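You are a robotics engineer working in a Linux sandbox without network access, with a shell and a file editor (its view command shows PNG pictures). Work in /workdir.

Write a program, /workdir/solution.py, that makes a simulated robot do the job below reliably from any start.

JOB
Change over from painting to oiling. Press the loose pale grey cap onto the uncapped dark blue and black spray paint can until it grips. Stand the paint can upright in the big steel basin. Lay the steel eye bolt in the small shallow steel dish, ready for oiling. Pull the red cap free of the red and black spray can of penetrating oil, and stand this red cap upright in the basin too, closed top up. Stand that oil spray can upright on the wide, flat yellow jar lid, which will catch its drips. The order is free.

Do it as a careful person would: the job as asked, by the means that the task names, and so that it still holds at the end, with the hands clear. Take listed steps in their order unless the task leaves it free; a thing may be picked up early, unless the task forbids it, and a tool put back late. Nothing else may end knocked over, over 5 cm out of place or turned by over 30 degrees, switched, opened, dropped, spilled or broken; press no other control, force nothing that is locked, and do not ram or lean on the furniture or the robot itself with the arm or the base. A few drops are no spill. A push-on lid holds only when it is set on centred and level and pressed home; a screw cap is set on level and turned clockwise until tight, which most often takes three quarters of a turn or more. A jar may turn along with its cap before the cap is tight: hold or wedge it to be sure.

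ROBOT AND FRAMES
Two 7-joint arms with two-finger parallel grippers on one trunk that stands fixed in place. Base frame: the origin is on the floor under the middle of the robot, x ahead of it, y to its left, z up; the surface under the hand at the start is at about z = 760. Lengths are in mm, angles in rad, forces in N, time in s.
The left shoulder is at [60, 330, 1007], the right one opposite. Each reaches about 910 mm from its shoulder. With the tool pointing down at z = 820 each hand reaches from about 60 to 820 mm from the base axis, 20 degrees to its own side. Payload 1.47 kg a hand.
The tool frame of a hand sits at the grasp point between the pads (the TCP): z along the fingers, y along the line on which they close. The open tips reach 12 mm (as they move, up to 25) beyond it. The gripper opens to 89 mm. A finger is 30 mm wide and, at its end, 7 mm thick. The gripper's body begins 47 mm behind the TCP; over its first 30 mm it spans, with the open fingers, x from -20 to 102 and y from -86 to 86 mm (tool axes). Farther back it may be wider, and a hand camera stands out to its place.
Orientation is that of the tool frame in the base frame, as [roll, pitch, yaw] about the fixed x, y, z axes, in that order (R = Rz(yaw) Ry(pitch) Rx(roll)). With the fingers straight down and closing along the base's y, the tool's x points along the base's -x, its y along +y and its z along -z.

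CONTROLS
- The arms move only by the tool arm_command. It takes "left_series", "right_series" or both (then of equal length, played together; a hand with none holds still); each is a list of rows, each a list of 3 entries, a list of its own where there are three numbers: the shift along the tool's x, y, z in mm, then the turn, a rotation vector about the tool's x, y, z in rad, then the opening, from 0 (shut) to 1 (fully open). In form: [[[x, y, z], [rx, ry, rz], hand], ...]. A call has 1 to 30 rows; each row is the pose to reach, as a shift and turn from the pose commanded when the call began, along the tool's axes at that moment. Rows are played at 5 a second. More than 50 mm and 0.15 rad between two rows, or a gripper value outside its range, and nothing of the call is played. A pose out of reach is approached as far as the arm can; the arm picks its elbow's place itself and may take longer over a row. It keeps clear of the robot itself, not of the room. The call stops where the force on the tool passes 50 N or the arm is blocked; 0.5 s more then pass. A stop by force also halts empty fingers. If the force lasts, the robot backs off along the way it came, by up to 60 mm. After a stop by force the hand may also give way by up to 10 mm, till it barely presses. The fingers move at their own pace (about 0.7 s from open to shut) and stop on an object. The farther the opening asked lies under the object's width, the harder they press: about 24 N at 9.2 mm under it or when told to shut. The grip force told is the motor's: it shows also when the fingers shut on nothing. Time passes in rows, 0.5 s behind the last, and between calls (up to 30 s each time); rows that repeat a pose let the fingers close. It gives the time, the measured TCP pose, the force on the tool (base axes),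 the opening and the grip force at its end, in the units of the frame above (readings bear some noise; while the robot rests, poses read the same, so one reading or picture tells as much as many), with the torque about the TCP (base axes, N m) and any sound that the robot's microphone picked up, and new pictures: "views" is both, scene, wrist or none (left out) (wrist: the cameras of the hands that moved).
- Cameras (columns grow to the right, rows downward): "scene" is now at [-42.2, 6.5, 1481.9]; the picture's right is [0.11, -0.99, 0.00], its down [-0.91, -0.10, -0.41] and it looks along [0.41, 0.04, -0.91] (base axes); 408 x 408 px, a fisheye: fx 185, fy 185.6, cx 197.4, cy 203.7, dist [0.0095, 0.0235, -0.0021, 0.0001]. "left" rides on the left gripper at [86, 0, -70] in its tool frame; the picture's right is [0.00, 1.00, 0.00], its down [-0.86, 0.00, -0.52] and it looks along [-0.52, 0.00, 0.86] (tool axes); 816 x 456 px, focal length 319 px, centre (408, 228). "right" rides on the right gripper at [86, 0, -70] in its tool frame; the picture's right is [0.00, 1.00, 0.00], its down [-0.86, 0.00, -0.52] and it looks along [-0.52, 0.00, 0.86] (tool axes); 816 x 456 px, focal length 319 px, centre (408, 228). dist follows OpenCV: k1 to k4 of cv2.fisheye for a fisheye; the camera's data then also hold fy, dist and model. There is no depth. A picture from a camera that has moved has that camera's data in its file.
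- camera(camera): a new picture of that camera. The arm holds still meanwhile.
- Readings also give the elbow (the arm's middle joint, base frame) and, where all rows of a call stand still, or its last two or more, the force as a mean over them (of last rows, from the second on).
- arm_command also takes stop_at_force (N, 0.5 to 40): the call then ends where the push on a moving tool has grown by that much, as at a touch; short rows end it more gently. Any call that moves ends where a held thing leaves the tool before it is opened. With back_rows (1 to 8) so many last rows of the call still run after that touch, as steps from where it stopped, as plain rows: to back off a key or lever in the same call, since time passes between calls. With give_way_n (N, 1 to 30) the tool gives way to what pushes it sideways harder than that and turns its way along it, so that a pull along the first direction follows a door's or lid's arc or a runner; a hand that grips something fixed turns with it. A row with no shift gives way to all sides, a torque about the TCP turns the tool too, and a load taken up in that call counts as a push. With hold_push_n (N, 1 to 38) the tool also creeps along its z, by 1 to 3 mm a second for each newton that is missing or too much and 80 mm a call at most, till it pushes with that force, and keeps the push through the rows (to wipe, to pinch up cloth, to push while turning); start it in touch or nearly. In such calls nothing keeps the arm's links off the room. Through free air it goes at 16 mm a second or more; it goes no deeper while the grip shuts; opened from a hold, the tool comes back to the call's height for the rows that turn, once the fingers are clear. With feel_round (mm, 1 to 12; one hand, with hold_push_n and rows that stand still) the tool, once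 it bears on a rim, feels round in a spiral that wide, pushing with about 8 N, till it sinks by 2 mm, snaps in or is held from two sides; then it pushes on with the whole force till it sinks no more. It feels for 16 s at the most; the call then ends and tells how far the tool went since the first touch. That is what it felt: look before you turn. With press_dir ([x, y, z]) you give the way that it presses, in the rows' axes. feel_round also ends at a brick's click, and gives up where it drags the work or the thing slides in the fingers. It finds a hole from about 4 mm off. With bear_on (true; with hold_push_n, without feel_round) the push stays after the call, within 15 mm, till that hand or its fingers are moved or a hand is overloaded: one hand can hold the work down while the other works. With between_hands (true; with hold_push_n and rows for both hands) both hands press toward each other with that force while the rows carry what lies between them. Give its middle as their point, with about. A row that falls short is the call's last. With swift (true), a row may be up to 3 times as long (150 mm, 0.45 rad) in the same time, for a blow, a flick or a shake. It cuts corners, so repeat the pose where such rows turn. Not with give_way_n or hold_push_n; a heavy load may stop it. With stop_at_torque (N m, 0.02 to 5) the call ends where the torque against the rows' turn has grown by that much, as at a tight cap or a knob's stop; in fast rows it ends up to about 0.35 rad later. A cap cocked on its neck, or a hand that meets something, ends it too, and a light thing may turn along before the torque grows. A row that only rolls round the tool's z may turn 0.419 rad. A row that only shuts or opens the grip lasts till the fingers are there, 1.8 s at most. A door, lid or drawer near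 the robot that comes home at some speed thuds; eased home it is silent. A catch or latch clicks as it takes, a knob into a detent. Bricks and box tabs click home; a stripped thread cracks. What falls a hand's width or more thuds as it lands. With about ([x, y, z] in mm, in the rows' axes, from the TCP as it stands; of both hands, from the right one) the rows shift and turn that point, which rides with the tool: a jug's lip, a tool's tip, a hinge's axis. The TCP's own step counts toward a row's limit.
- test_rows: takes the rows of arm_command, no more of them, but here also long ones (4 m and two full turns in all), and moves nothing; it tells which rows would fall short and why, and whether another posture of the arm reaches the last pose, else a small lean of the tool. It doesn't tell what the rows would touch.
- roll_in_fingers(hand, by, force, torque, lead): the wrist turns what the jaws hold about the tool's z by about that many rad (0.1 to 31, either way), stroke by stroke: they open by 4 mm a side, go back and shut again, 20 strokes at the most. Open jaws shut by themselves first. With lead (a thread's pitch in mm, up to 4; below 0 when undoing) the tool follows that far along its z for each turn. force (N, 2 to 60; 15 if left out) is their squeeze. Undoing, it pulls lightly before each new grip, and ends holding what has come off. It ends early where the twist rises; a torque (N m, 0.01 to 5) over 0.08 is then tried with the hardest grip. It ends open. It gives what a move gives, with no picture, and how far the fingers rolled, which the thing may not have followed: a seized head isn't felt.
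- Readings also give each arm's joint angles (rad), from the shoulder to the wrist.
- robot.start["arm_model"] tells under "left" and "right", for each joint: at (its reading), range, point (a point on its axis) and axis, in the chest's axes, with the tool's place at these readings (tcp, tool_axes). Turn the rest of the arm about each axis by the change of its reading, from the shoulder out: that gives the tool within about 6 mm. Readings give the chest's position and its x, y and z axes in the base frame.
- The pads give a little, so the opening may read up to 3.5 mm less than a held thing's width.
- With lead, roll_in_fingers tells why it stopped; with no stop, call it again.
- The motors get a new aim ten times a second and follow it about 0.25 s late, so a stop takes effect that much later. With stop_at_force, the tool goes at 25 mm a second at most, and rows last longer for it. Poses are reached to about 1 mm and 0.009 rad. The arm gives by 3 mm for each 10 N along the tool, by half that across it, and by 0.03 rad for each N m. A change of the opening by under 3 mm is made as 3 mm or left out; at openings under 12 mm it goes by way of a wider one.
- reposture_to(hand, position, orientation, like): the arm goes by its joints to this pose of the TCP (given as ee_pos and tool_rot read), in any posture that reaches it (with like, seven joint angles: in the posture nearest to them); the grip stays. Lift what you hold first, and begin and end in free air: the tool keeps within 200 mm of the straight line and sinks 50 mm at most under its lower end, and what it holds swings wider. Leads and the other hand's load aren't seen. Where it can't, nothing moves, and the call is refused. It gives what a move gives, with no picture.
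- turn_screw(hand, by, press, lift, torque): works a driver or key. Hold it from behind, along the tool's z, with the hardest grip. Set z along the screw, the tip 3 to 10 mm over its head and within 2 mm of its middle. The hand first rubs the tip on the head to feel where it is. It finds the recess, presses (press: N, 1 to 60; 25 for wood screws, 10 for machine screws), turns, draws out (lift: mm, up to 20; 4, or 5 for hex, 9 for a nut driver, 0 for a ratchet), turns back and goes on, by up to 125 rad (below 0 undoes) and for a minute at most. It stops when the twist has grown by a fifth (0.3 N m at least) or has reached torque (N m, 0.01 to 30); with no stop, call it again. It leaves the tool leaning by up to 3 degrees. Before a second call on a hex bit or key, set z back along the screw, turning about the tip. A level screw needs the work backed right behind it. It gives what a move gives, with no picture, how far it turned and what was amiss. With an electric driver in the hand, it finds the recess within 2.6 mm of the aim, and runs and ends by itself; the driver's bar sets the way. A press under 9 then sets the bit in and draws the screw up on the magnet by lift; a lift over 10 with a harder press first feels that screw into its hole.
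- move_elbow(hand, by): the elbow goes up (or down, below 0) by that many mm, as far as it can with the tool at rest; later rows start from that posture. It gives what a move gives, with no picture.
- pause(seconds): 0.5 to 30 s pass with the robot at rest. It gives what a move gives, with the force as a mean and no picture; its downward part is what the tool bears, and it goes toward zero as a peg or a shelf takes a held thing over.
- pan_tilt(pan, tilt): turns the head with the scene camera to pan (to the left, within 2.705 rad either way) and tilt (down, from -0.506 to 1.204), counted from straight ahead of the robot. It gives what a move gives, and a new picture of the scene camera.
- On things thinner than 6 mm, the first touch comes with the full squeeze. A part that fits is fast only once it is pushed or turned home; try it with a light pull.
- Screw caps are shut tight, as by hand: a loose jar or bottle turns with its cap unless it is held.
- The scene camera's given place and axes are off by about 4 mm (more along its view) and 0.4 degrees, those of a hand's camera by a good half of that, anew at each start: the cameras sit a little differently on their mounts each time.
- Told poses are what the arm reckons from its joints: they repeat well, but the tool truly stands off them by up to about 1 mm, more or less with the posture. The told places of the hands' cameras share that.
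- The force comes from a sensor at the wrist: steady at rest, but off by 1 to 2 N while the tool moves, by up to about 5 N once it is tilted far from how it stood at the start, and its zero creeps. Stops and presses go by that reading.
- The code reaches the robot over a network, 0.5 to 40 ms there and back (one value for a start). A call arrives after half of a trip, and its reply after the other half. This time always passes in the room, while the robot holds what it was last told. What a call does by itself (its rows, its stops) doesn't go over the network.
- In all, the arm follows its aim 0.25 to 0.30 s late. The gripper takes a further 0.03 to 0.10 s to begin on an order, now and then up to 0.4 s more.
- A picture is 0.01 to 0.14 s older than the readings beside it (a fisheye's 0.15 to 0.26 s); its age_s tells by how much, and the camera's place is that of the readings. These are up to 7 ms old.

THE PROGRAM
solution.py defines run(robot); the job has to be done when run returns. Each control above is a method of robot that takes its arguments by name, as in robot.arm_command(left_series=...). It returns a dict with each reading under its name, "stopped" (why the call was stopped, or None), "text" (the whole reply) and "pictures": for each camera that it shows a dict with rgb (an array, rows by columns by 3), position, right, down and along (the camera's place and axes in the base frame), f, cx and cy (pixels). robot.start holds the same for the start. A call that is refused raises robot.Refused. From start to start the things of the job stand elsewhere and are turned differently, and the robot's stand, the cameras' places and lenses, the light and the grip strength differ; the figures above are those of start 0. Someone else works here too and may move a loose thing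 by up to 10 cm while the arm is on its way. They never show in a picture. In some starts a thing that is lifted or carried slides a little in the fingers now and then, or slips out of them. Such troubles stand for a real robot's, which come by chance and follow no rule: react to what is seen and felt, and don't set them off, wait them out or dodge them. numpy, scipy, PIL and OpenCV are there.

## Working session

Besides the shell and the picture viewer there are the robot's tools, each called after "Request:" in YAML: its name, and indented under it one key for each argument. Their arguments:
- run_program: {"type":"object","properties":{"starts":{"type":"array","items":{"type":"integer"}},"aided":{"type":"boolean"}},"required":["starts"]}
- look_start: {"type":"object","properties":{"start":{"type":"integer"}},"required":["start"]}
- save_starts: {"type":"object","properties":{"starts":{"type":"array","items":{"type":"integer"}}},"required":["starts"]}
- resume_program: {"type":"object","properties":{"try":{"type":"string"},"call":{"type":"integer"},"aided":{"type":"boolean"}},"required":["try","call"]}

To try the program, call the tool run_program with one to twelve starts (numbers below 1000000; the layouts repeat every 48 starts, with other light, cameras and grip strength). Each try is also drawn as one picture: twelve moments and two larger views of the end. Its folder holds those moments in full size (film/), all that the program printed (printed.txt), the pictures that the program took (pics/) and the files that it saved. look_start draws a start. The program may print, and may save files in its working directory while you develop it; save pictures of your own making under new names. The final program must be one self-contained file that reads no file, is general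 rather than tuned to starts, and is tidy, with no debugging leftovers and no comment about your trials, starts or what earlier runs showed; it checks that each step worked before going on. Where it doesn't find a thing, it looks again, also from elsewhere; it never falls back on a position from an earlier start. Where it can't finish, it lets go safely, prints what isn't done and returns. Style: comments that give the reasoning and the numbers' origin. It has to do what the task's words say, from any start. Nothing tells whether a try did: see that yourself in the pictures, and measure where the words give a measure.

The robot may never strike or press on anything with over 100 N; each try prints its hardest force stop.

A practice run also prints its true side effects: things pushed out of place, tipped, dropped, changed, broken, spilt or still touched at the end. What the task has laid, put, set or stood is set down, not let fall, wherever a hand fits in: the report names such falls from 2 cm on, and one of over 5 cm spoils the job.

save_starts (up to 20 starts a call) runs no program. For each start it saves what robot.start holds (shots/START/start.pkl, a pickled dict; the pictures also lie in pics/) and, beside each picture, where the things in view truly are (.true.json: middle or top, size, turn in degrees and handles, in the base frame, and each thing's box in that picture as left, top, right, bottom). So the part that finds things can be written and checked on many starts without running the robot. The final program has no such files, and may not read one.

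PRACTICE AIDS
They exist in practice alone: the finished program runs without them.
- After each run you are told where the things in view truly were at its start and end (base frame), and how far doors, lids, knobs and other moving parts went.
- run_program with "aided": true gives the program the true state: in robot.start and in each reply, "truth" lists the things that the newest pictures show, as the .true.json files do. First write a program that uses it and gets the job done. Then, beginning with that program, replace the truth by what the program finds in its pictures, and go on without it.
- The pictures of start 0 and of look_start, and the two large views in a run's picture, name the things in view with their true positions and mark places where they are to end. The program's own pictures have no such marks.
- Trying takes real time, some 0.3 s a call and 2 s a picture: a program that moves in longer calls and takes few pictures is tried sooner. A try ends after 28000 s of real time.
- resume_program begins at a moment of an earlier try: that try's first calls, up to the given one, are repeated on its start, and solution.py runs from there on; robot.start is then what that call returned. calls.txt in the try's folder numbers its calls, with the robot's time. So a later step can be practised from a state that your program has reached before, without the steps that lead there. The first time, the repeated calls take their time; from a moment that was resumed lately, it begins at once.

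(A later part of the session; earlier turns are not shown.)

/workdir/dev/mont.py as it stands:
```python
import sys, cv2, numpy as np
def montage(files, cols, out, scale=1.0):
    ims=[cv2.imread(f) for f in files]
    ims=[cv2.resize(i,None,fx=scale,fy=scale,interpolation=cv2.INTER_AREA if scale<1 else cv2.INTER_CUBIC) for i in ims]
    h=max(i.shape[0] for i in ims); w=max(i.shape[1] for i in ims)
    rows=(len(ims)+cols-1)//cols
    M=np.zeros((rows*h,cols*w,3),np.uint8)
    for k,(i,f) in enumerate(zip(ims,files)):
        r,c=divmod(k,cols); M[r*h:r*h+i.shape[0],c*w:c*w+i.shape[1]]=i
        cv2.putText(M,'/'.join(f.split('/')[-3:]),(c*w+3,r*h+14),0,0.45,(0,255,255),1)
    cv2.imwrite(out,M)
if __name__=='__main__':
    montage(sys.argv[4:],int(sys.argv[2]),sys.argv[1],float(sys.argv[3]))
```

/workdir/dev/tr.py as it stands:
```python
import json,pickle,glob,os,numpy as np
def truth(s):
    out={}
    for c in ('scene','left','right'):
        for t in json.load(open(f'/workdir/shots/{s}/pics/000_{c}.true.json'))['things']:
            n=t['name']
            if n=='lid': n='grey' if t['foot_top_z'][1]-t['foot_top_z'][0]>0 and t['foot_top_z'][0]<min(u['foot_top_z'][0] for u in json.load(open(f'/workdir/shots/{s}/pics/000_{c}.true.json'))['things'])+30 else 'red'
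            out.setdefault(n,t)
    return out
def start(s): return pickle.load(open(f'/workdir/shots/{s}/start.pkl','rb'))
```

View /workdir/dev/m1.png

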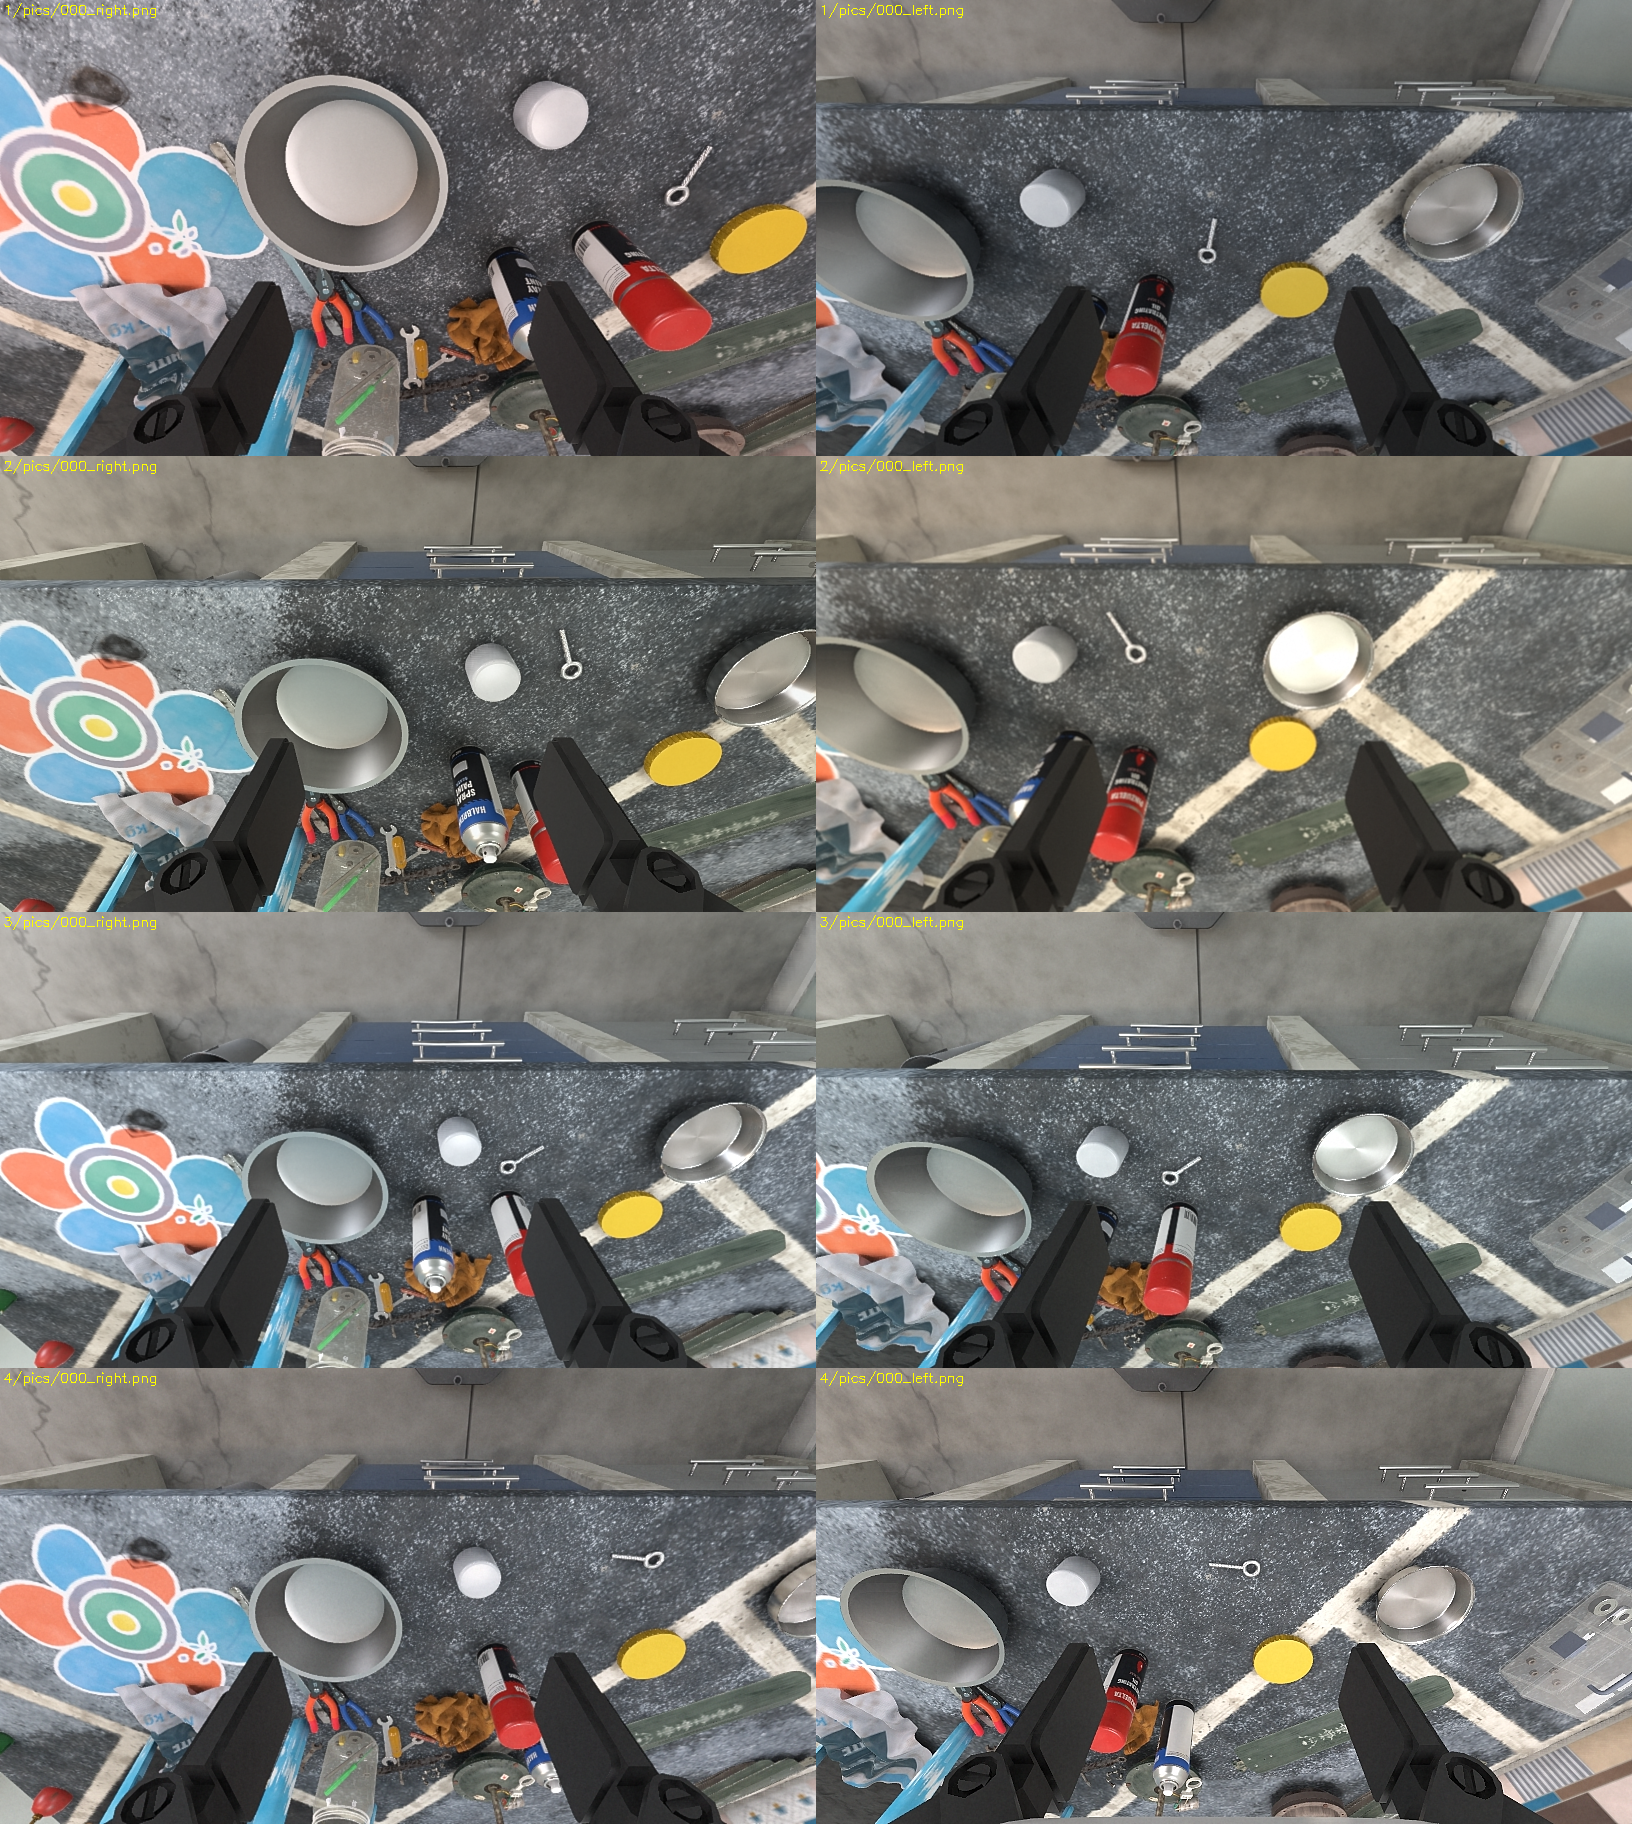

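View /workdir/dev/m2.png

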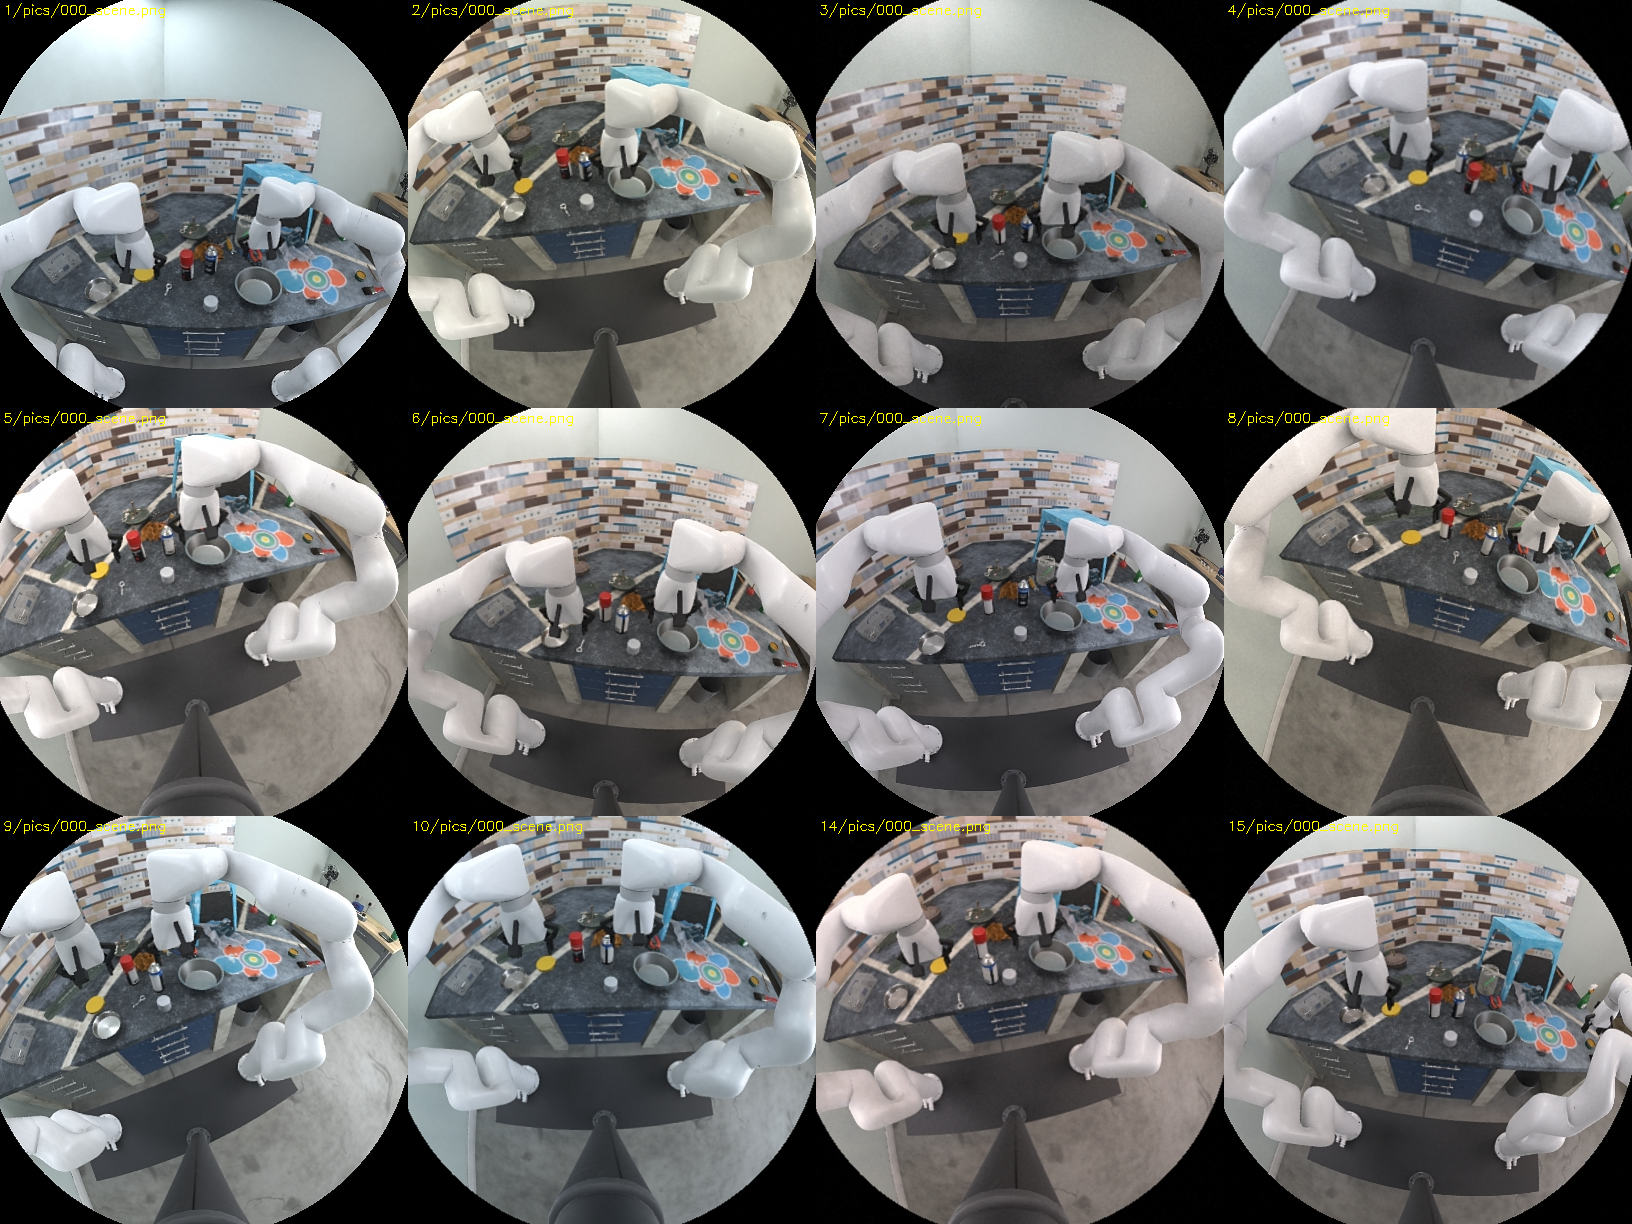

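```bash
cd /workdir; python3 -c "
import sys; sys.path.insert(0,'dev')
from tr import *
names=['grey','spray can','penetrating oil can','eye bolt','steel basin','steel parts dish','yellow jar lid']
for s in range(40):
    T=truth(s); d=start(s)
    print(s, [int(x) for x in d['left_ee_pos']], [int(x) for x in d['right_ee_pos']], ' '.join(n[:6]+':'+(str([int(x) for x in T[n]['centre'][:2]]) if n in T else '-') for n in names), [ (n,T[n]['centre'],T[n]['size']) for n in T if n not in names and n!='red'])
print(set((n,tuple(t['size']),tuple(t['foot_top_z'])) for s in range(40) for n,t in truth(s).items()))
print(set(tuple(np.round(start(s)[h+'_tool_rot'],1)) for s in range(40) for h in ('left','right')))
print([ (start(s)['pictures']['left']['f'],start(s)['pictures']['left']['cx'],start(s)['pictures']['scene']['f']) for s in range(10)])
"
```

```text
0 [345, 185, 1143] [371, -123, 1146] grey:[450, -50] spray :[688, 6] penetr:[690, 126] eye bo:[527, 45] steel :[520, -280] steel :[426, 524] yellow:[630, 300] []
1 [349, 178, 1105] [459, -208, 1085] grey:[450, -50] spray :[674, -56] penetr:[630, 65] eye bo:[533, 160] steel :[520, -280] steel :[468, 502] yellow:[630, 300] [('pry bar', [658.0, -388.0, 767.0], [365.0, 21.0, 14.0])]
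2 [390, 248, 1118] [375, -109, 1092] grey:[500, 0] spray :[683, -12] penetr:[716, 97] eye bo:[484, 108] steel :[570, -230] steel :[508, 377] yellow:[680, 350] []
3 [365, 139, 1131] [368, -133, 1154] grey:[550, -50] spray :[712, -92] penetr:[703, 57] eye bo:[599, 66] steel :[620, -280] steel :[550, 346] yellow:[730, 300] []
4 [344, 187, 1155] [360, -153, 1157] grey:[500, -50] spray :[827, 92] penetr:[688, 8] eye bo:[484, 205] steel :[570, -280] steel :[539, 508] yellow:[680, 300] []
5 [365, 139, 1107] [359, -154, 1113] grey:[500, -50] spray :[665, -98] penetr:[679, 64] eye bo:[517, 184] steel :[570, -280] steel :[481, 375] yellow:[680, 300] []
6 [349, 177, 1100] [374, -113, 1154] grey:[550, -50] spray :[674, 20] penetr:[749, 119] eye bo:[534, 214] steel :[620, -280] steel :[548, 357] yellow:[730, 300] []
7 [361, 149, 1174] [445, -246, 1098] grey:[550, -100] spray :[789, -145] penetr:[750, 57] eye bo:[513, 119] steel :[620, -330] steel :[519, 352] yellow:[730, 250] []
8 [360, 153, 1173] [424, -186, 1080] grey:[500, -50] spray :[708, -111] penetr:[755, 124] eye bo:[611, 39] steel :[570, -280] steel :[551, 542] yellow:[680, 300] []
9 [381, 87, 1174] [363, -144, 1158] grey:[500, -100] spray :[623, -112] penetr:[737, 5] eye bo:[587, 11] steel :[570, -330] steel :[500, 195] yellow:[680, 250] []
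10 [347, 182, 1160] [381, -88, 1145] grey:[500, -50] spray :[682, -40] penetr:[700, 114] eye bo:[413, 339] steel :[570, -280] steel :[573, 466] yellow:[680, 300] []
11 [342, 189, 1158] [431, -166, 1075] grey:[550, 0] spray :[766, -59] penetr:[732, 103] eye bo:[590, 253] steel :[620, -230] steel :[500, 583] yellow:[730, 350] []
12 [407, 220, 1101] [374, -115, 1162] grey:[450, -50] spray :[665, -9] penetr:[635, 109] eye bo:[512, 62] steel :[520, -280] steel :[412, 333] yellow:[630, 300] []
13 [332, 206, 1174] [367, -135, 1120] grey:[500, -50] spray :[676, 27] penetr:[704, 120] eye bo:[424, 220] steel :[570, -280] steel :[523, 379] yellow:[680, 300] []
14 [359, 155, 1095] [361, -150, 1114] grey:[500, -100] spray :[515, -14] penetr:[694, 8] eye bo:[430, 150] steel :[570, -330] steel :[521, 488] yellow:[680, 250] []
15 [337, 197, 1172] [452, -664, 1049] grey:- spray :[741, -81] penetr:[723, 47] eye bo:[505, 150] steel :[620, -280] steel :[635, 514] yellow:[730, 300] [('grease tin', [610.0, -980.0, 776.0], [70.0, 70.0, 32.0])]
16 [348, 179, 1177] [365, -140, 1125] grey:[500, -50] spray :[733, -88] penetr:[686, 31] eye bo:[457, 160] steel :[570, -280] steel :[484, 319] yellow:[680, 300] []
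17 [360, 151, 1139] [361, -151, 1166] grey:[500, -100] spray :[652, -151] penetr:[671, -5] eye bo:[622, 105] steel :[570, -330] steel :[483, 381] yellow:[680, 250] []
18 [353, 167, 1095] [380, -91, 1097] grey:[550, -50] spray :[665, 55] penetr:[846, 135] eye bo:[563, 45] steel :[620, -280] steel :[523, 504] yellow:[730, 300] []
19 [382, 260, 1090] [384, -72, 1169] grey:[500, -50] spray :[633, 99] penetr:[784, 127] eye bo:[449, 84] steel :[570, -280] steel :[454, 459] yellow:[680, 300] []
20 [367, 281, 1112] [374, -114, 1103] grey:[550, 0] spray :[511, 98] penetr:[885, 163] eye bo:[531, 236] steel :[620, -230] steel :[572, 624] yellow:[730, 350] []
21 [336, 200, 1164] [379, -95, 1145] grey:[550, 0] spray :[621, 180] penetr:[817, 173] eye bo:[509, 267] steel :[620, -230] steel :[533, 582] yellow:[730, 350] []
22 [410, 213, 1079] [385, -73, 1152] grey:[500, 0] spray :[707, 108] penetr:[652, 214] eye bo:[503, 105] steel :[570, -230] steel :[471, 304] yellow:[680, 350] []
23 [347, 179, 1109] [369, -129, 1143] grey:[450, 0] spray :[528, -65] penetr:[774, 155] eye bo:[411, 122] steel :[520, -230] steel :[462, 284] yellow:[630, 350] []
24 [365, 140, 1089] [413, -208, 1072] grey:[550, -50] spray :[768, -102] penetr:[722, 36] eye bo:[639, 54] steel :[620, -280] steel :[525, 391] yellow:[730, 300] []
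25 [365, 283, 1091] [385, -65, 1126] grey:[500, 0] spray :[595, 9] penetr:[655, 171] eye bo:[443, 224] steel :[570, -230] steel :[464, 576] yellow:[680, 350] []
26 [337, 197, 1155] [386, -60, 1160] grey:[500, 0] spray :[539, 102] penetr:[702, 173] eye bo:[435, 114] steel :[570, -230] steel :[501, 340] yellow:[680, 350] []
27 [375, 270, 1100] [375, -113, 1100] grey:[550, 0] spray :[730, 84] penetr:[700, 200] eye bo:[470, 190] steel :[620, -230] steel :[586, 519] yellow:[730, 350] []
28 [361, 151, 1153] [367, -135, 1108] grey:[500, -100] spray :[713, -97] penetr:[679, 12] eye bo:[462, 7] steel :[570, -330] steel :[471, 419] yellow:[680, 250] []
29 [335, 201, 1178] [397, -546, 1113] grey:- spray :[705, -42] penetr:[833, 176] eye bo:[500, 425] steel :[620, -230] steel :[563, 608] yellow:[730, 350] []
30 [352, 169, 1156] [382, -83, 1168] grey:[500, 0] spray :[619, 0] penetr:[664, 169] eye bo:[507, 126] steel :[570, -230] steel :[468, 405] yellow:[680, 350] []
31 [478, 362, 1077] [383, -77, 1081] grey:[550, 0] spray :[538, 95] penetr:[707, 143] eye bo:[606, 250] steel :[620, -230] steel :[545, 456] yellow:[730, 350] []Traceback (most recent call last):
  File "<string>", line 6, in <module>
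    T=truth(s); d=start(s)
  File "/workdir/dev/tr.py", line 7, in truth
    if n=='lid': n='grey' if t['foot_top_z'][1]-t['foot_top_z'][0]>0 and t['foot_top_z'][0]<min(u['foot_top_z'][0] for u in json.load(open(f'/workdir/shots/{s}/pics/000_{c}.true.json'))['things'])+30 else 'red'
                                                                                            ~~~^^^^^^^^^^^^^^^^^^^^^^^^^^^^^^^^^^^^^^^^^^^^^^^^^^^^^^^^^^^^^^^^^^^^^^^^^^^^^^^^^^^^^^^^^^^^^^^^^^^^^
  File "/workdir/dev/tr.py", line 7, in <genexpr>
    if n=='lid': n='grey' if t['foot_top_z'][1]-t['foot_top_z'][0]>0 and t['foot_top_z'][0]<min(u['foot_top_z'][0] for u in json.load(open(f'/workdir/shots/{s}/pics/000_{c}.true.json'))['things'])+30 else 'red'
                                                                                                ~^^^^^^^^^^^^^^
KeyError: 'foot_top_z'
```

```bash
cd /workdir; cat > dev/tr.py <<'E'
import json,pickle,glob,os,numpy as np
SHORT={'spray can':'paint','penetrating oil can':'oil','eye bolt':'bolt','steel basin':'basin','steel parts dish':'dish','yellow jar lid':'yellow'}
def short(things):
    out={}
    for t in things:
        n=t['name']
        if n=='lid': n='grey' if max(t['size'][2],0)>48 else 'red'
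        out.setdefault(SHORT.get(n,n),t)
    return out
def truth(s):
    th=[]
    for c in ('scene','left','right'):
        th+=json.load(open(f'/workdir/shots/{s}/pics/000_{c}.true.json'))['things']
    return short(th)
def start(s): return pickle.load(open(f'/workdir/shots/{s}/start.pkl','rb'))
E
python3 -c "
import sys; sys.path.insert(0,'dev')
from tr import *
names=['grey','paint','oil','bolt','basin','dish','yellow']
for s in range(32,40):
    T=truth(s); d=start(s)
    print(s, [int(x) for x in d['left_ee_pos']], [int(x) for x in d['right_ee_pos']], ' '.join(n[:6]+':'+(str([int(x) for x in T[n]['centre'][:2]]) if n in T else '-') for n in names), [ (n,T[n]) for n in T if n not in names and n!='red'])
print(set((n,tuple(t.get('size',[])),tuple(t.get('foot_top_z',[]))) for s in range(40) for n,t in truth(s).items()))
print(set(tuple(np.round(start(s)[h+'_tool_rot'],1).tolist()) for s in range(40) for h in ('left','right')))
print([ (start(s)['pictures']['left']['f'],start(s)['pictures']['left']['cx'],start(s)['pictures']['scene']['f']) for s in range(10)])
for s in (0,15,29,31,32): print(start(s)['left_joint angles'],start(s)['right_joint angles'])
"
```

```text
32 [370, 127, 1145] [410, -271, 1070] grey:[300, -150] paint:[428, -170] oil:[632, 24] bolt:[226, 63] basin:[370, -380] dish:[299, 326] yellow:[480, 200] [('pry bar', {'name': 'pry bar', 'centre': [508.0, -488.0, 767.0], 'size': [365.0, 21.0, 14.0], 'yaw': -162.0, 'tilt': 0, 'foot_top_z': [760.0, 774.0], 'box': [310, 164, 332, 228]}), ('blue pliers', {'name': 'blue pliers', 'centre': [621.0, -378.0, 766.0], 'size': [156.0, 36.0, 12.0], 'yaw': -159.0, 'tilt': 0, 'foot_top_z': [760.0, 772.0], 'box': [296, 157, 309, 181]}), ('red pliers', {'name': 'red pliers', 'centre': [610.0, -430.0, 770.0], 'size': [177.0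, 47.0, 14.0], 'yaw': -179.0, 'tilt': 8, 'foot_top_z': [759.0, 780.0], 'box': [306, 159, 316, 186]}), ('blue pliers handle', {'name': 'blue pliers handle', 'centre': [636.0, -390.0, 766.0], 'moves': 'turns', 'axis': [0.0, 0.0, -1.0], 'pivot': [599.0, -394.0, 766.0], 'now': 0.0, 'shut_open': [0.0, 32.0], 'box': [301, 157, 309, 182]}), ('red pliers handle', {'name': 'red pliers handle', 'centre': [618.0, -453.0, 773.0], 'moves': 'turns', 'axis': [0.0, -0.14, -0.99], 'pivot': [569.0, -439.0, 771.0], 'now': -0.0, 'shut_open': [0.0, 32.0], 'box': [310, 161, 319, 186]}), ('brown rag', {'name': 'brown rag', 'centre': [667.0, -151.0, 774.0], 'corners': [[760.0, -133.0, 777.0], [604.0, -52.0, 764.0], [596.0, -208.0, 761.0], [697.0, -228.0, 762.0]], 'top_z': 800.0, 'own_corners': [[600.0, -57.0, 761.0], [596.0, -208.0, 761.0], [714.0, -202.0, 761.0], [747.0, -135.0, 761.0]], 'lies_open': 0.45, 'box': [245, 135, 282, 165]}), ('plastic jar', {'name': 'plastic jar', 'centre': [765.0, -383.0, 850.0], 'size': [119.0, 116.0, 180.0], 'yaw': -90.0, 'tilt': 0, 'foot_top_z': [760.0, 940.0], 'box': [291, 120, 323, 160]}), ('small screwdriver', {'name': 'small screwdriver', 'centre': [742.0, -202.0, 765.0], 'size': [108.0, 10.0, 10.0], 'yaw': 64.0, 'tilt': 22, 'foot_top_z': [758.0, 772.0]})]
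33 [318, 228, 1146] [380, -94, 1137] grey:[500, 0] paint:[736, 19] oil:[714, 132] bolt:[482, 132] basin:[570, -230] dish:[465, 535] yellow:[680, 350] []
34 [356, 161, 1159] [383, -80, 1151] grey:[550, 0] paint:[677, -42] oil:[785, 151] bolt:[669, 107] basin:[620, -230] dish:[517, 431] yellow:[730, 350] []
35 [327, 214, 1139] [487, -65, 1123] grey:[450, 0] paint:[624, 22] oil:[616, 171] bolt:[375, 182] basin:[520, -230] dish:[511, 540] yellow:[630, 350] []
36 [418, 196, 1089] [368, -132, 1161] grey:[500, -50] paint:[676, 41] oil:[778, 120] bolt:[562, 73] basin:[570, -280] dish:[473, 409] yellow:[680, 300] []
37 [386, 254, 1123] [365, -141, 1109] grey:[500, -50] paint:[684, 1] oil:[727, 113] bolt:[491, 315] basin:[570, -280] dish:[462, 473] yellow:[680, 300] []
38 [348, 177, 1104] [365, -140, 1084] grey:[500, -50] paint:[596, 133] oil:[829, 124] bolt:[728, 87] basin:[570, -280] dish:[578, 487] yellow:[680, 300] []
39 [360, 152, 1084] [358, -160, 1095] grey:[500, -50] paint:[684, -57] oil:[698, 49] bolt:[576, 76] basin:[570, -280] dish:[482, 278] yellow:[680, 300] []
{('red pliers handle', (), ()), ('paint', (66.0, 66.0, 179.0), (760.0, 939.0)), ('blue pliers', (156.0, 36.0, 12.0), (760.0, 772.0)), ('pry bar', (365.0, 21.0, 14.0), (760.0, 774.0)), ('yellow', (112.0, 111.0, 16.0), (760.0, 776.0)), ('grease tin', (70.0, 70.0, 32.0), (760.0, 792.0)), ('red', (66.0, 66.0, 46.0), (890.0, 936.0)), ('grey', (66.0, 66.0, 51.0), (760.0, 811.0)), ('brown rag', (), ()), ('plastic jar', (119.0, 116.0, 180.0), (760.0, 940.0)), ('small screwdriver', (108.0, 10.0, 10.0), (758.0, 772.0)), ('red pliers', (177.0, 47.0, 14.0), (759.0, 780.0)), ('dish', (150.0, 146.0, 42.0), (760.0, 802.0)), ('oil', (66.0, 66.0, 162.0), (760.0, 921.0)), ('blue pliers handle', (), ()), ('bolt', (85.0, 32.0, 8.0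), (760.0, 768.0)), ('basin', (232.0, 226.0, 75.0), (760.0, 835.0))}
{(-3.1, 0.0, -3.1), (-3.1, 0.0, 3.1), (3.1, 0.0, 3.1), (3.1, 0.0, -3.1)}
[(319.0, 408.0, 185.0), (319.0, 408.0, 185.0), (319.0, 408.0, 185.0), (319.0, 408.0, 185.0), (319.0, 408.0, 185.0), (319.0, 408.0, 185.0), (319.0, 408.0, 185.0), (319.0, 408.0, 185.0), (319.0, 408.0, 185.0), (319.0, 408.0, 185.0)]
[1.187, -0.583, -0.468, 1.988, -0.253, 1.682, -2.379] [0.972, -0.335, -0.3, 1.847, -0.098, 1.616, -2.459]
[1.169, -0.588, -0.443, 1.904, -0.244, 1.772, -2.4] [-0.243, 0.143, -0.504, 1.651, 0.072, 1.367, 2.384]
[1.279, -0.623, -0.497, 1.887, -0.29, 1.81, -2.347] [-0.998, -0.272, 0.36, 1.881, 0.093, 1.515, 2.484]
[-1.92, -1.115, 0.997, 1.845, 0.935, 1.929, 2.262] [0.742, -0.232, -0.07, 1.957, -0.016, 1.415, -2.466]
[0.709, -0.33, -0.103, 1.857, -0.033, 1.613, -2.531] [1.522, -0.866, -0.873, 2.1, -0.628, 1.667, -2.346]
```

Request:
save_starts:
  starts: [40,41,42,43,44,45,46,47]

```text
shots/40: start.pkl, pics/000_scene.true.json, pics/000_right.true.json, pics/000_left.true.json
shots/41: start.pkl, pics/000_scene.true.json, pics/000_right.true.json, pics/000_left.true.json
shots/42: start.pkl, pics/000_scene.true.json, pics/000_right.true.json, pics/000_left.true.json
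shots/43: start.pkl, pics/000_scene.true.json, pics/000_right.true.json, pics/000_left.true.json
shots/44: start.pkl, pics/000_scene.true.json, pics/000_right.true.json, pics/000_left.true.json
shots/45: start.pkl, pics/000_scene.true.json, pics/000_right.true.json, pics/000_left.true.json
shots/46: start.pkl, pics/000_scene.true.json, pics/000_right.true.json, pics/000_left.true.json
shots/47: start.pkl, pics/000_scene.true.json, pics/000_right.true.json, pics/000_left.true.json
```

Request:
look_start:
  start: 32

```text
time_s: 0.0
left_ee_pos: [370.4, 127.5, 1145.7]
left_tool_rot: [-3.142, -0.002, 3.142]
left_contact_force: [0.0, 0.0, 0.0]
left_ft_torque: [0.0, 0.0, 0.0]
left_finger_gap: 88.8
left_grip_force: 0.1
left_joint angles: [0.709, -0.33, -0.103, 1.857, -0.033, 1.613, -2.531]
left_elbow: [29.0, 364.1, 1301.0]
right_ee_pos: [410.4, -271.9, 1070.9]
right_tool_rot: [-3.14, 0.0, -3.141]
right_contact_force: [0.0, 0.0, 0.0]
right_ft_torque: [0.0, 0.0, 0.0]
right_finger_gap: 88.8
right_grip_force: 0.1
right_joint angles: [1.522, -0.866, -0.873, 2.1, -0.628, 1.667, -2.346]
right_elbow: [90.1, -533.0, 1223.0]
chest position: [-0.2, 0.1, 1007.0]
chest axes: [[1.0, -0.0002, 0.0], [0.0002, 1.0, 0.0], [0.0, 0.0, 1.0]]
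head pan, tilt: [0.29, 1.15]
pictures: runs/004_start32/pics/000_scene.png, runs/004_start32/pics/000_right.png, runs/004_start32/pics/000_left.png
```

```bash
cd /workdir; python3 -c "
import sys; sys.path.insert(0,'dev')
from tr import *
names=['grey','paint','oil','bolt','basin','dish','yellow']
for s in range(40,48):
    T=truth(s); d=start(s)
    print(s, [int(x) for x in d['left_ee_pos']], [int(x) for x in d['right_ee_pos']], ' '.join(n[:6]+':'+(str([int(x) for x in T[n]['centre'][:2]]) if n in T else '-') for n in names), [ (n) for n in T if n not in names and n!='red'])
"
python3 dev/mont.py dev/m1.png 2 1 shots/{32,20,38,29}/pics/000_{right,left}.png
```

```text
40 [355, 164, 1126] [376, -110, 1147] grey:[300, -50] paint:[479, -43] oil:[644, 130] bolt:[247, 153] basin:[370, -280] dish:[406, 140] yellow:[480, 300] []
41 [408, 219, 1148] [365, -139, 1158] grey:[450, -100] paint:[594, 92] oil:[770, 57] bolt:[485, -8] basin:[520, -330] dish:[505, 506] yellow:[630, 250] []
42 [406, 221, 1085] [377, -104, 1091] grey:[550, -50] paint:[674, 44] oil:[785, 63] bolt:[511, 48] basin:[620, -280] dish:[513, 312] yellow:[730, 300] []
43 [356, 162, 1098] [371, -124, 1077] grey:[500, -50] paint:[673, 14] oil:[670, 117] bolt:[520, 91] basin:[570, -280] dish:[477, 394] yellow:[680, 300] []
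44 [390, 248, 1103] [459, -52, 1123] grey:[500, 0] paint:[552, 151] oil:[697, 140] bolt:[438, 235] basin:[570, -230] dish:[560, 541] yellow:[680, 350] []
45 [369, 127, 1074] [357, -160, 1164] grey:[450, -100] paint:[673, -155] oil:[610, 2] bolt:[457, 210] basin:[520, -330] dish:[489, 402] yellow:[630, 250] []
46 [363, 147, 1085] [369, -128, 1170] grey:[500, -100] paint:[535, -2] oil:[650, 100] bolt:[665, 29] basin:[570, -330] dish:[530, 494] yellow:[680, 250] []
47 [346, 182, 1120] [370, -128, 1119] grey:[500, -50] paint:[612, 3] oil:[715, 38] bolt:[504, 192] basin:[570, -280] dish:[504, 428] yellow:[680, 300] []
```

View /workdir/dev/m1.png

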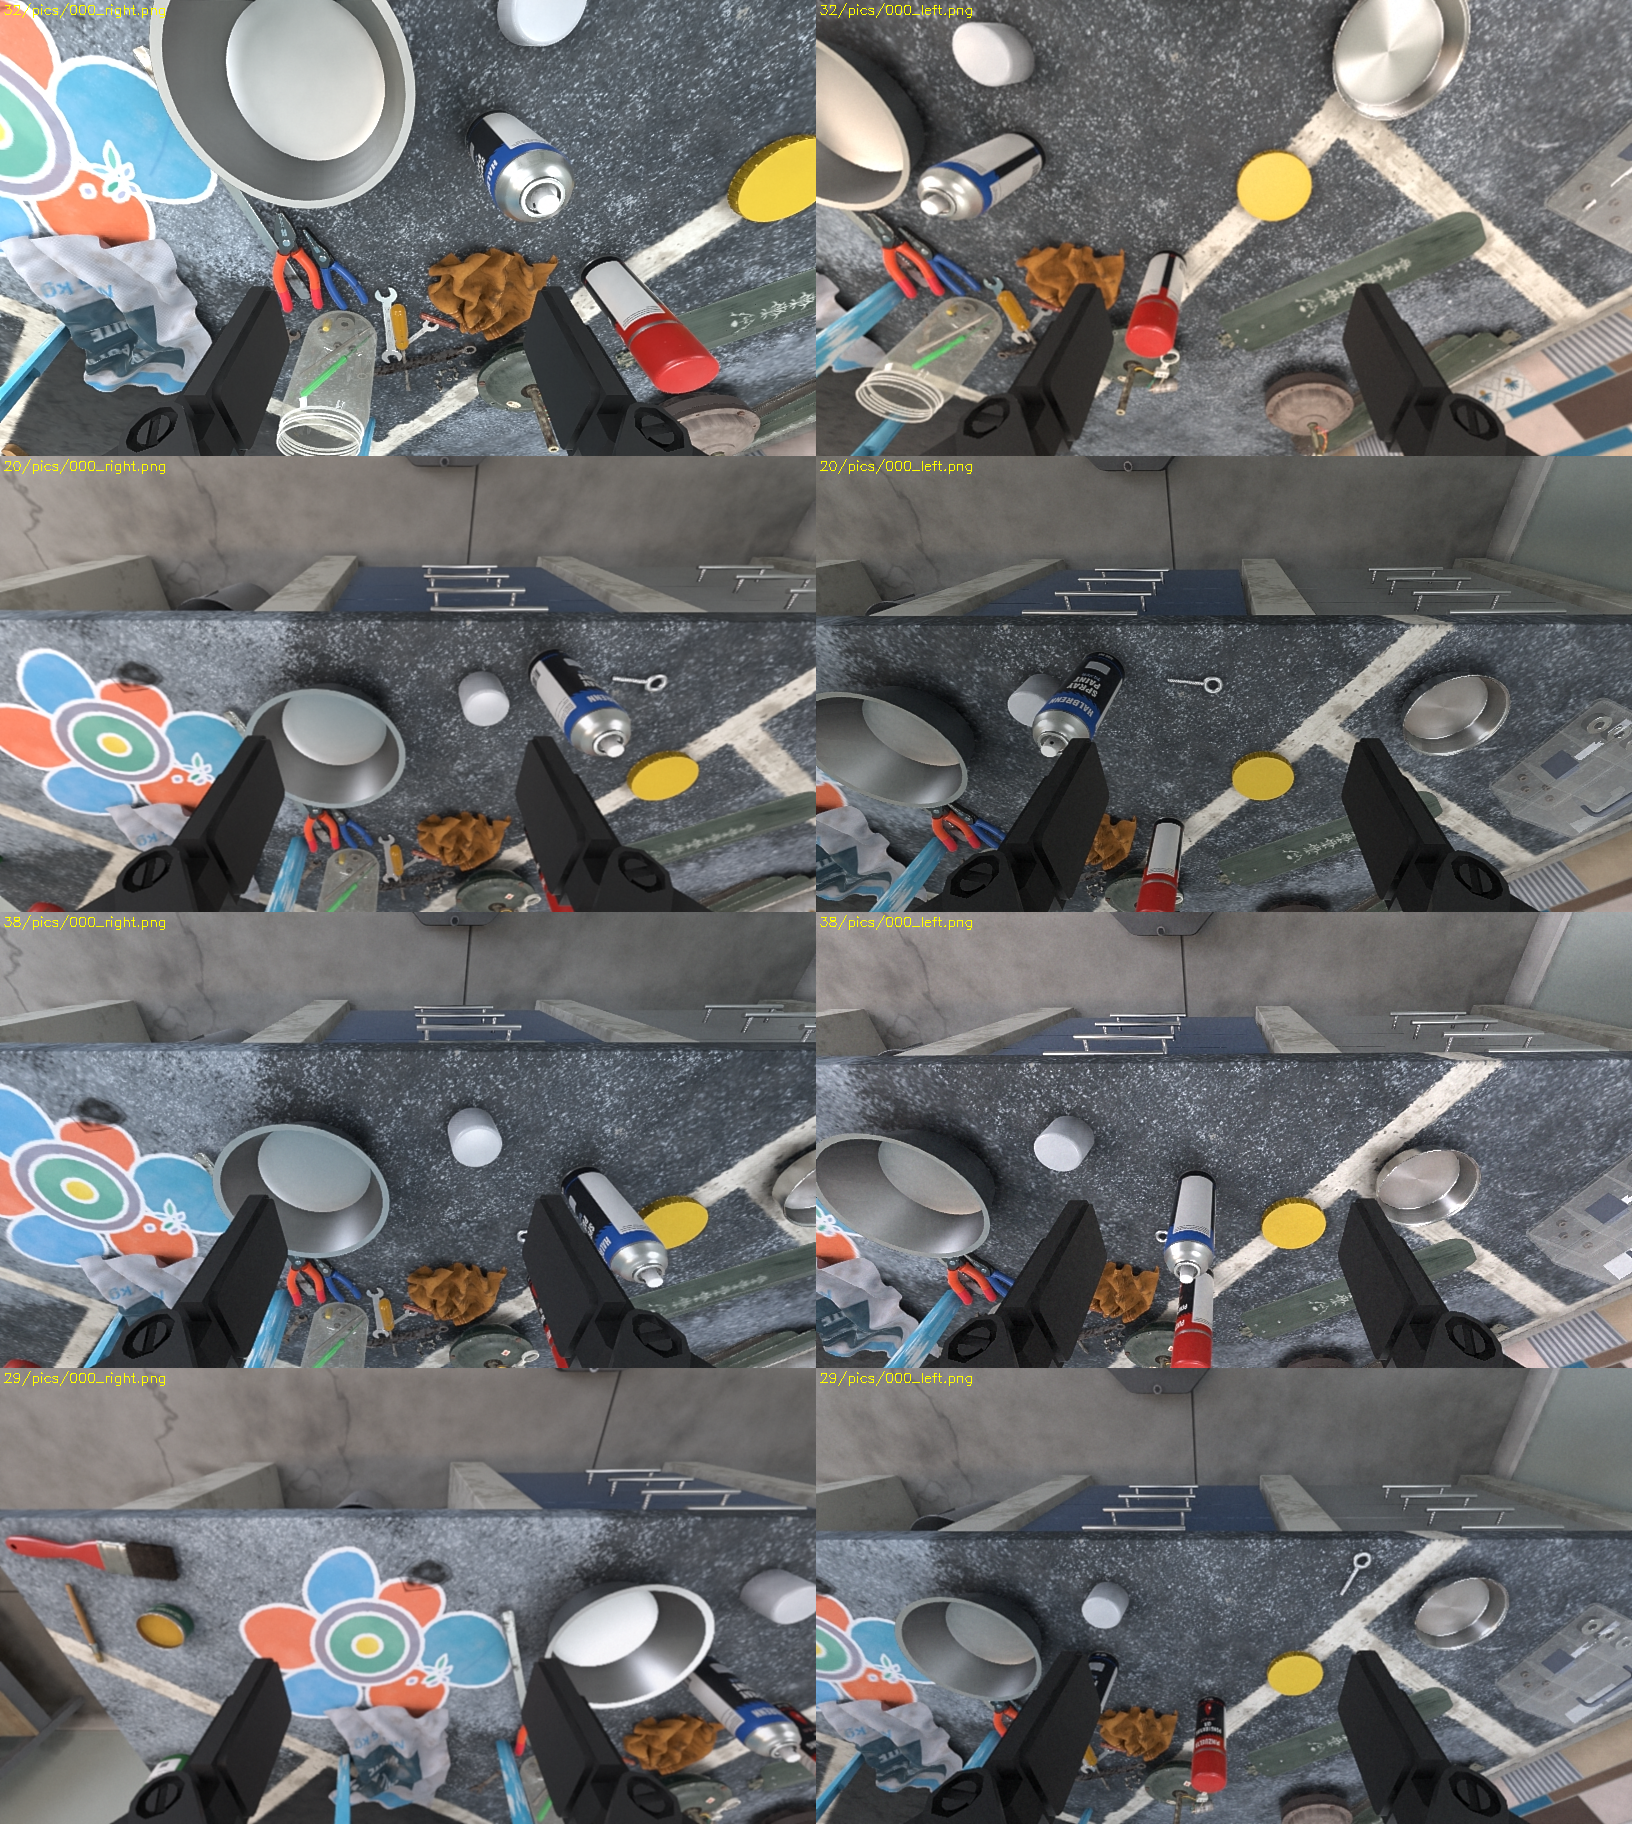

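```bash
cd /workdir; cat > dev/kin.py <<'E'
import numpy as np
from scipy.spatial.transform import Rotation as Rot
from tr import *
class Kin:
    def __init__(s,m,chest=(0,0,1007)):
        s.at=np.array(m['at']); s.rng=np.array(m['range']); s.P=np.array(m['point'])+chest; s.A=np.array(m['axis']); s.A/=np.linalg.norm(s.A,axis=1)[:,None]
        s.tcp=np.array(m['tcp'])+chest; s.R=np.array(m['tool_axes']).T
    def fk(s,q):
        R=np.eye(3); t=np.zeros(3); P=[];A=[]
        for i in range(7):
            P.append(R@s.P[i]+t); A.append(R@s.A[i])
            Ri=Rot.from_rotvec(s.A[i]*(q[i]-s.at[i])).as_matrix()
            t=t+R@(s.P[i]-Ri@s.P[i]); R=R@Ri
        return R@s.tcp+t,R@s.R,np.array(P),np.array(A)
    def ik(s,p,R,q0,it=200):
        q=np.array(q0,float)
        for _ in range(it):
            pp,RR,P,A=s.fk(q)
            e=np.r_[(p-pp)/300,Rot.from_matrix(R@RR.T).as_rotvec()]
            if np.linalg.norm(e)<1e-3: return q,True
            J=np.r_[np.cross(A,pp-P).T/300,A.T]
            dq=J.T@np.linalg.solve(J@J.T+0.002*np.eye(6),e)
            dq*=min(1,0.2/np.abs(dq).max())
            q=np.clip(q+dq,s.rng[:,0],s.rng[:,1])
        return q,False
def tool(head,lean,flip=False):
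    # head: azimuth of lean direction; lean from vertical; camera on far/up side
    h=np.array([np.cos(head),np.sin(head),0]); up=np.array([0,0,1.])
    z=np.sin(lean)*h-np.cos(lean)*up; x=np.cos(lean)*h+np.sin(lean)*up
    if flip:x=-x
    return np.c_[x,np.cross(z,x),z]
if __name__=='__main__':
    np.set_printoptions(precision=2,suppress=True,linewidth=150)
    d=start(0)
    for h in ('left','right'):
        k=Kin(d['arm_model'][h])
        p,R,P,A=k.fk(np.zeros(7)); print(h,p,R,P,A,sep='\n')
E
cd dev; python3 kin.py; python3 -c "
from tr import *
for s in range(48):
    d=start(s); print(s,d['left_joint angles'],d['right_joint angles'])" | awk 'NR%4==0 || NR==2'
```

```text
left
[ -41.09  329.92 1889.41]
[[-1.  0. -0.]
 [-0. -1. -0.]
 [-0. -0.  1.]]
[[  60.    330.   1007.  ]
 [  60.    330.   1007.  ]
 [  59.99  329.96 1300.02]
 [ 112.48  329.96 1300.04]
 [  34.95  329.9  1642.56]
 [  34.95  329.9  1642.56]
 [ -41.09  329.94 1739.61]]
[[ 0.  0. -1.]
 [-0.  1.  0.]
 [ 0.  0. -1.]
 [-0.  1.  0.]
 [ 0.  0. -1.]
 [-0.  1.  0.]
 [ 0.  0. -1.]]
right
[ -40.99 -329.87 1889.4 ]
[[-1. -0.  0.]
 [ 0. -1.  0.]
 [ 0.  0.  1.]]
[[  60.   -330.   1007.  ]
 [  60.   -330.   1007.  ]
 [  60.02 -330.04 1300.04]
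 [ 112.47 -330.04 1300.04]
 [  34.96 -330.   1642.55]
 [  34.96 -330.   1642.55]
 [ -41.04 -329.92 1739.6 ]]
[[ 0.  0.  1.]
 [ 0.  1.  0.]
 [-0. -0.  1.]
 [ 0.  1. -0.]
 [ 0.  0.  1.]
 [ 0.  1. -0.]
 [ 0.  0.  1.]]
1 [1.204, -0.599, -0.496, 2.105, -0.272, 1.578, -2.36] [1.684, -0.562, -1.047, 1.895, -0.48, 1.552, -2.419]
3 [1.213, -0.438, -0.483, 1.934, -0.199, 1.6, -2.381] [1.016, -0.361, -0.339, 1.838, -0.117, 1.646, -2.452]
7 [0.831, -0.372, -0.211, 1.801, -0.079, 1.703, -2.522] [1.532, -0.62, -0.941, 1.925, -0.489, 1.607, -2.47]
11 [1.105, -0.562, -0.414, 1.944, -0.218, 1.716, -2.424] [1.438, -0.401, -0.833, 1.976, -0.297, 1.454, -2.461]
15 [1.169, -0.588, -0.443, 1.904, -0.244, 1.772, -2.4] [-0.243, 0.143, -0.504, 1.651, 0.072, 1.367, 2.384]
19 [1.349, -0.787, -0.728, 2.121, -0.492, 1.653, -2.396] [0.59, -0.159, 0.073, 1.627, 0.009, 1.672, -2.482]
23 [1.091, -0.574, -0.424, 2.1, -0.223, 1.576, -2.414] [1.019, -0.361, -0.34, 1.871, -0.119, 1.614, -2.447]
27 [1.442, -0.885, -0.737, 2.103, -0.557, 1.744, -2.327] [0.967, -0.335, -0.297, 1.981, -0.098, 1.484, -2.447]
31 [-1.92, -1.115, 0.997, 1.845, 0.935, 1.929, 2.262] [0.742, -0.232, -0.07, 1.957, -0.016, 1.415, -2.466]
35 [1.356, -0.759, -0.541, 2.049, -0.368, 1.763, -2.271] [0.15, 0.12, 0.443, 1.461, -0.052, 1.573, -2.55]
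39 [0.805, -0.449, -0.211, 2.126, -0.091, 1.457, -2.517] [1.075, -0.506, -0.41, 2.101, -0.199, 1.511, -2.423]
43 [1.094, -0.518, -0.424, 2.096, -0.206, 1.525, -2.412] [1.004, -0.384, -0.339, 2.08, -0.126, 1.426, -2.436]
47 [1.114, -0.581, -0.433, 2.066, -0.232, 1.611, -2.407] [1.019, -0.377, -0.346, 1.951, -0.124, 1.545, -2.44]
```

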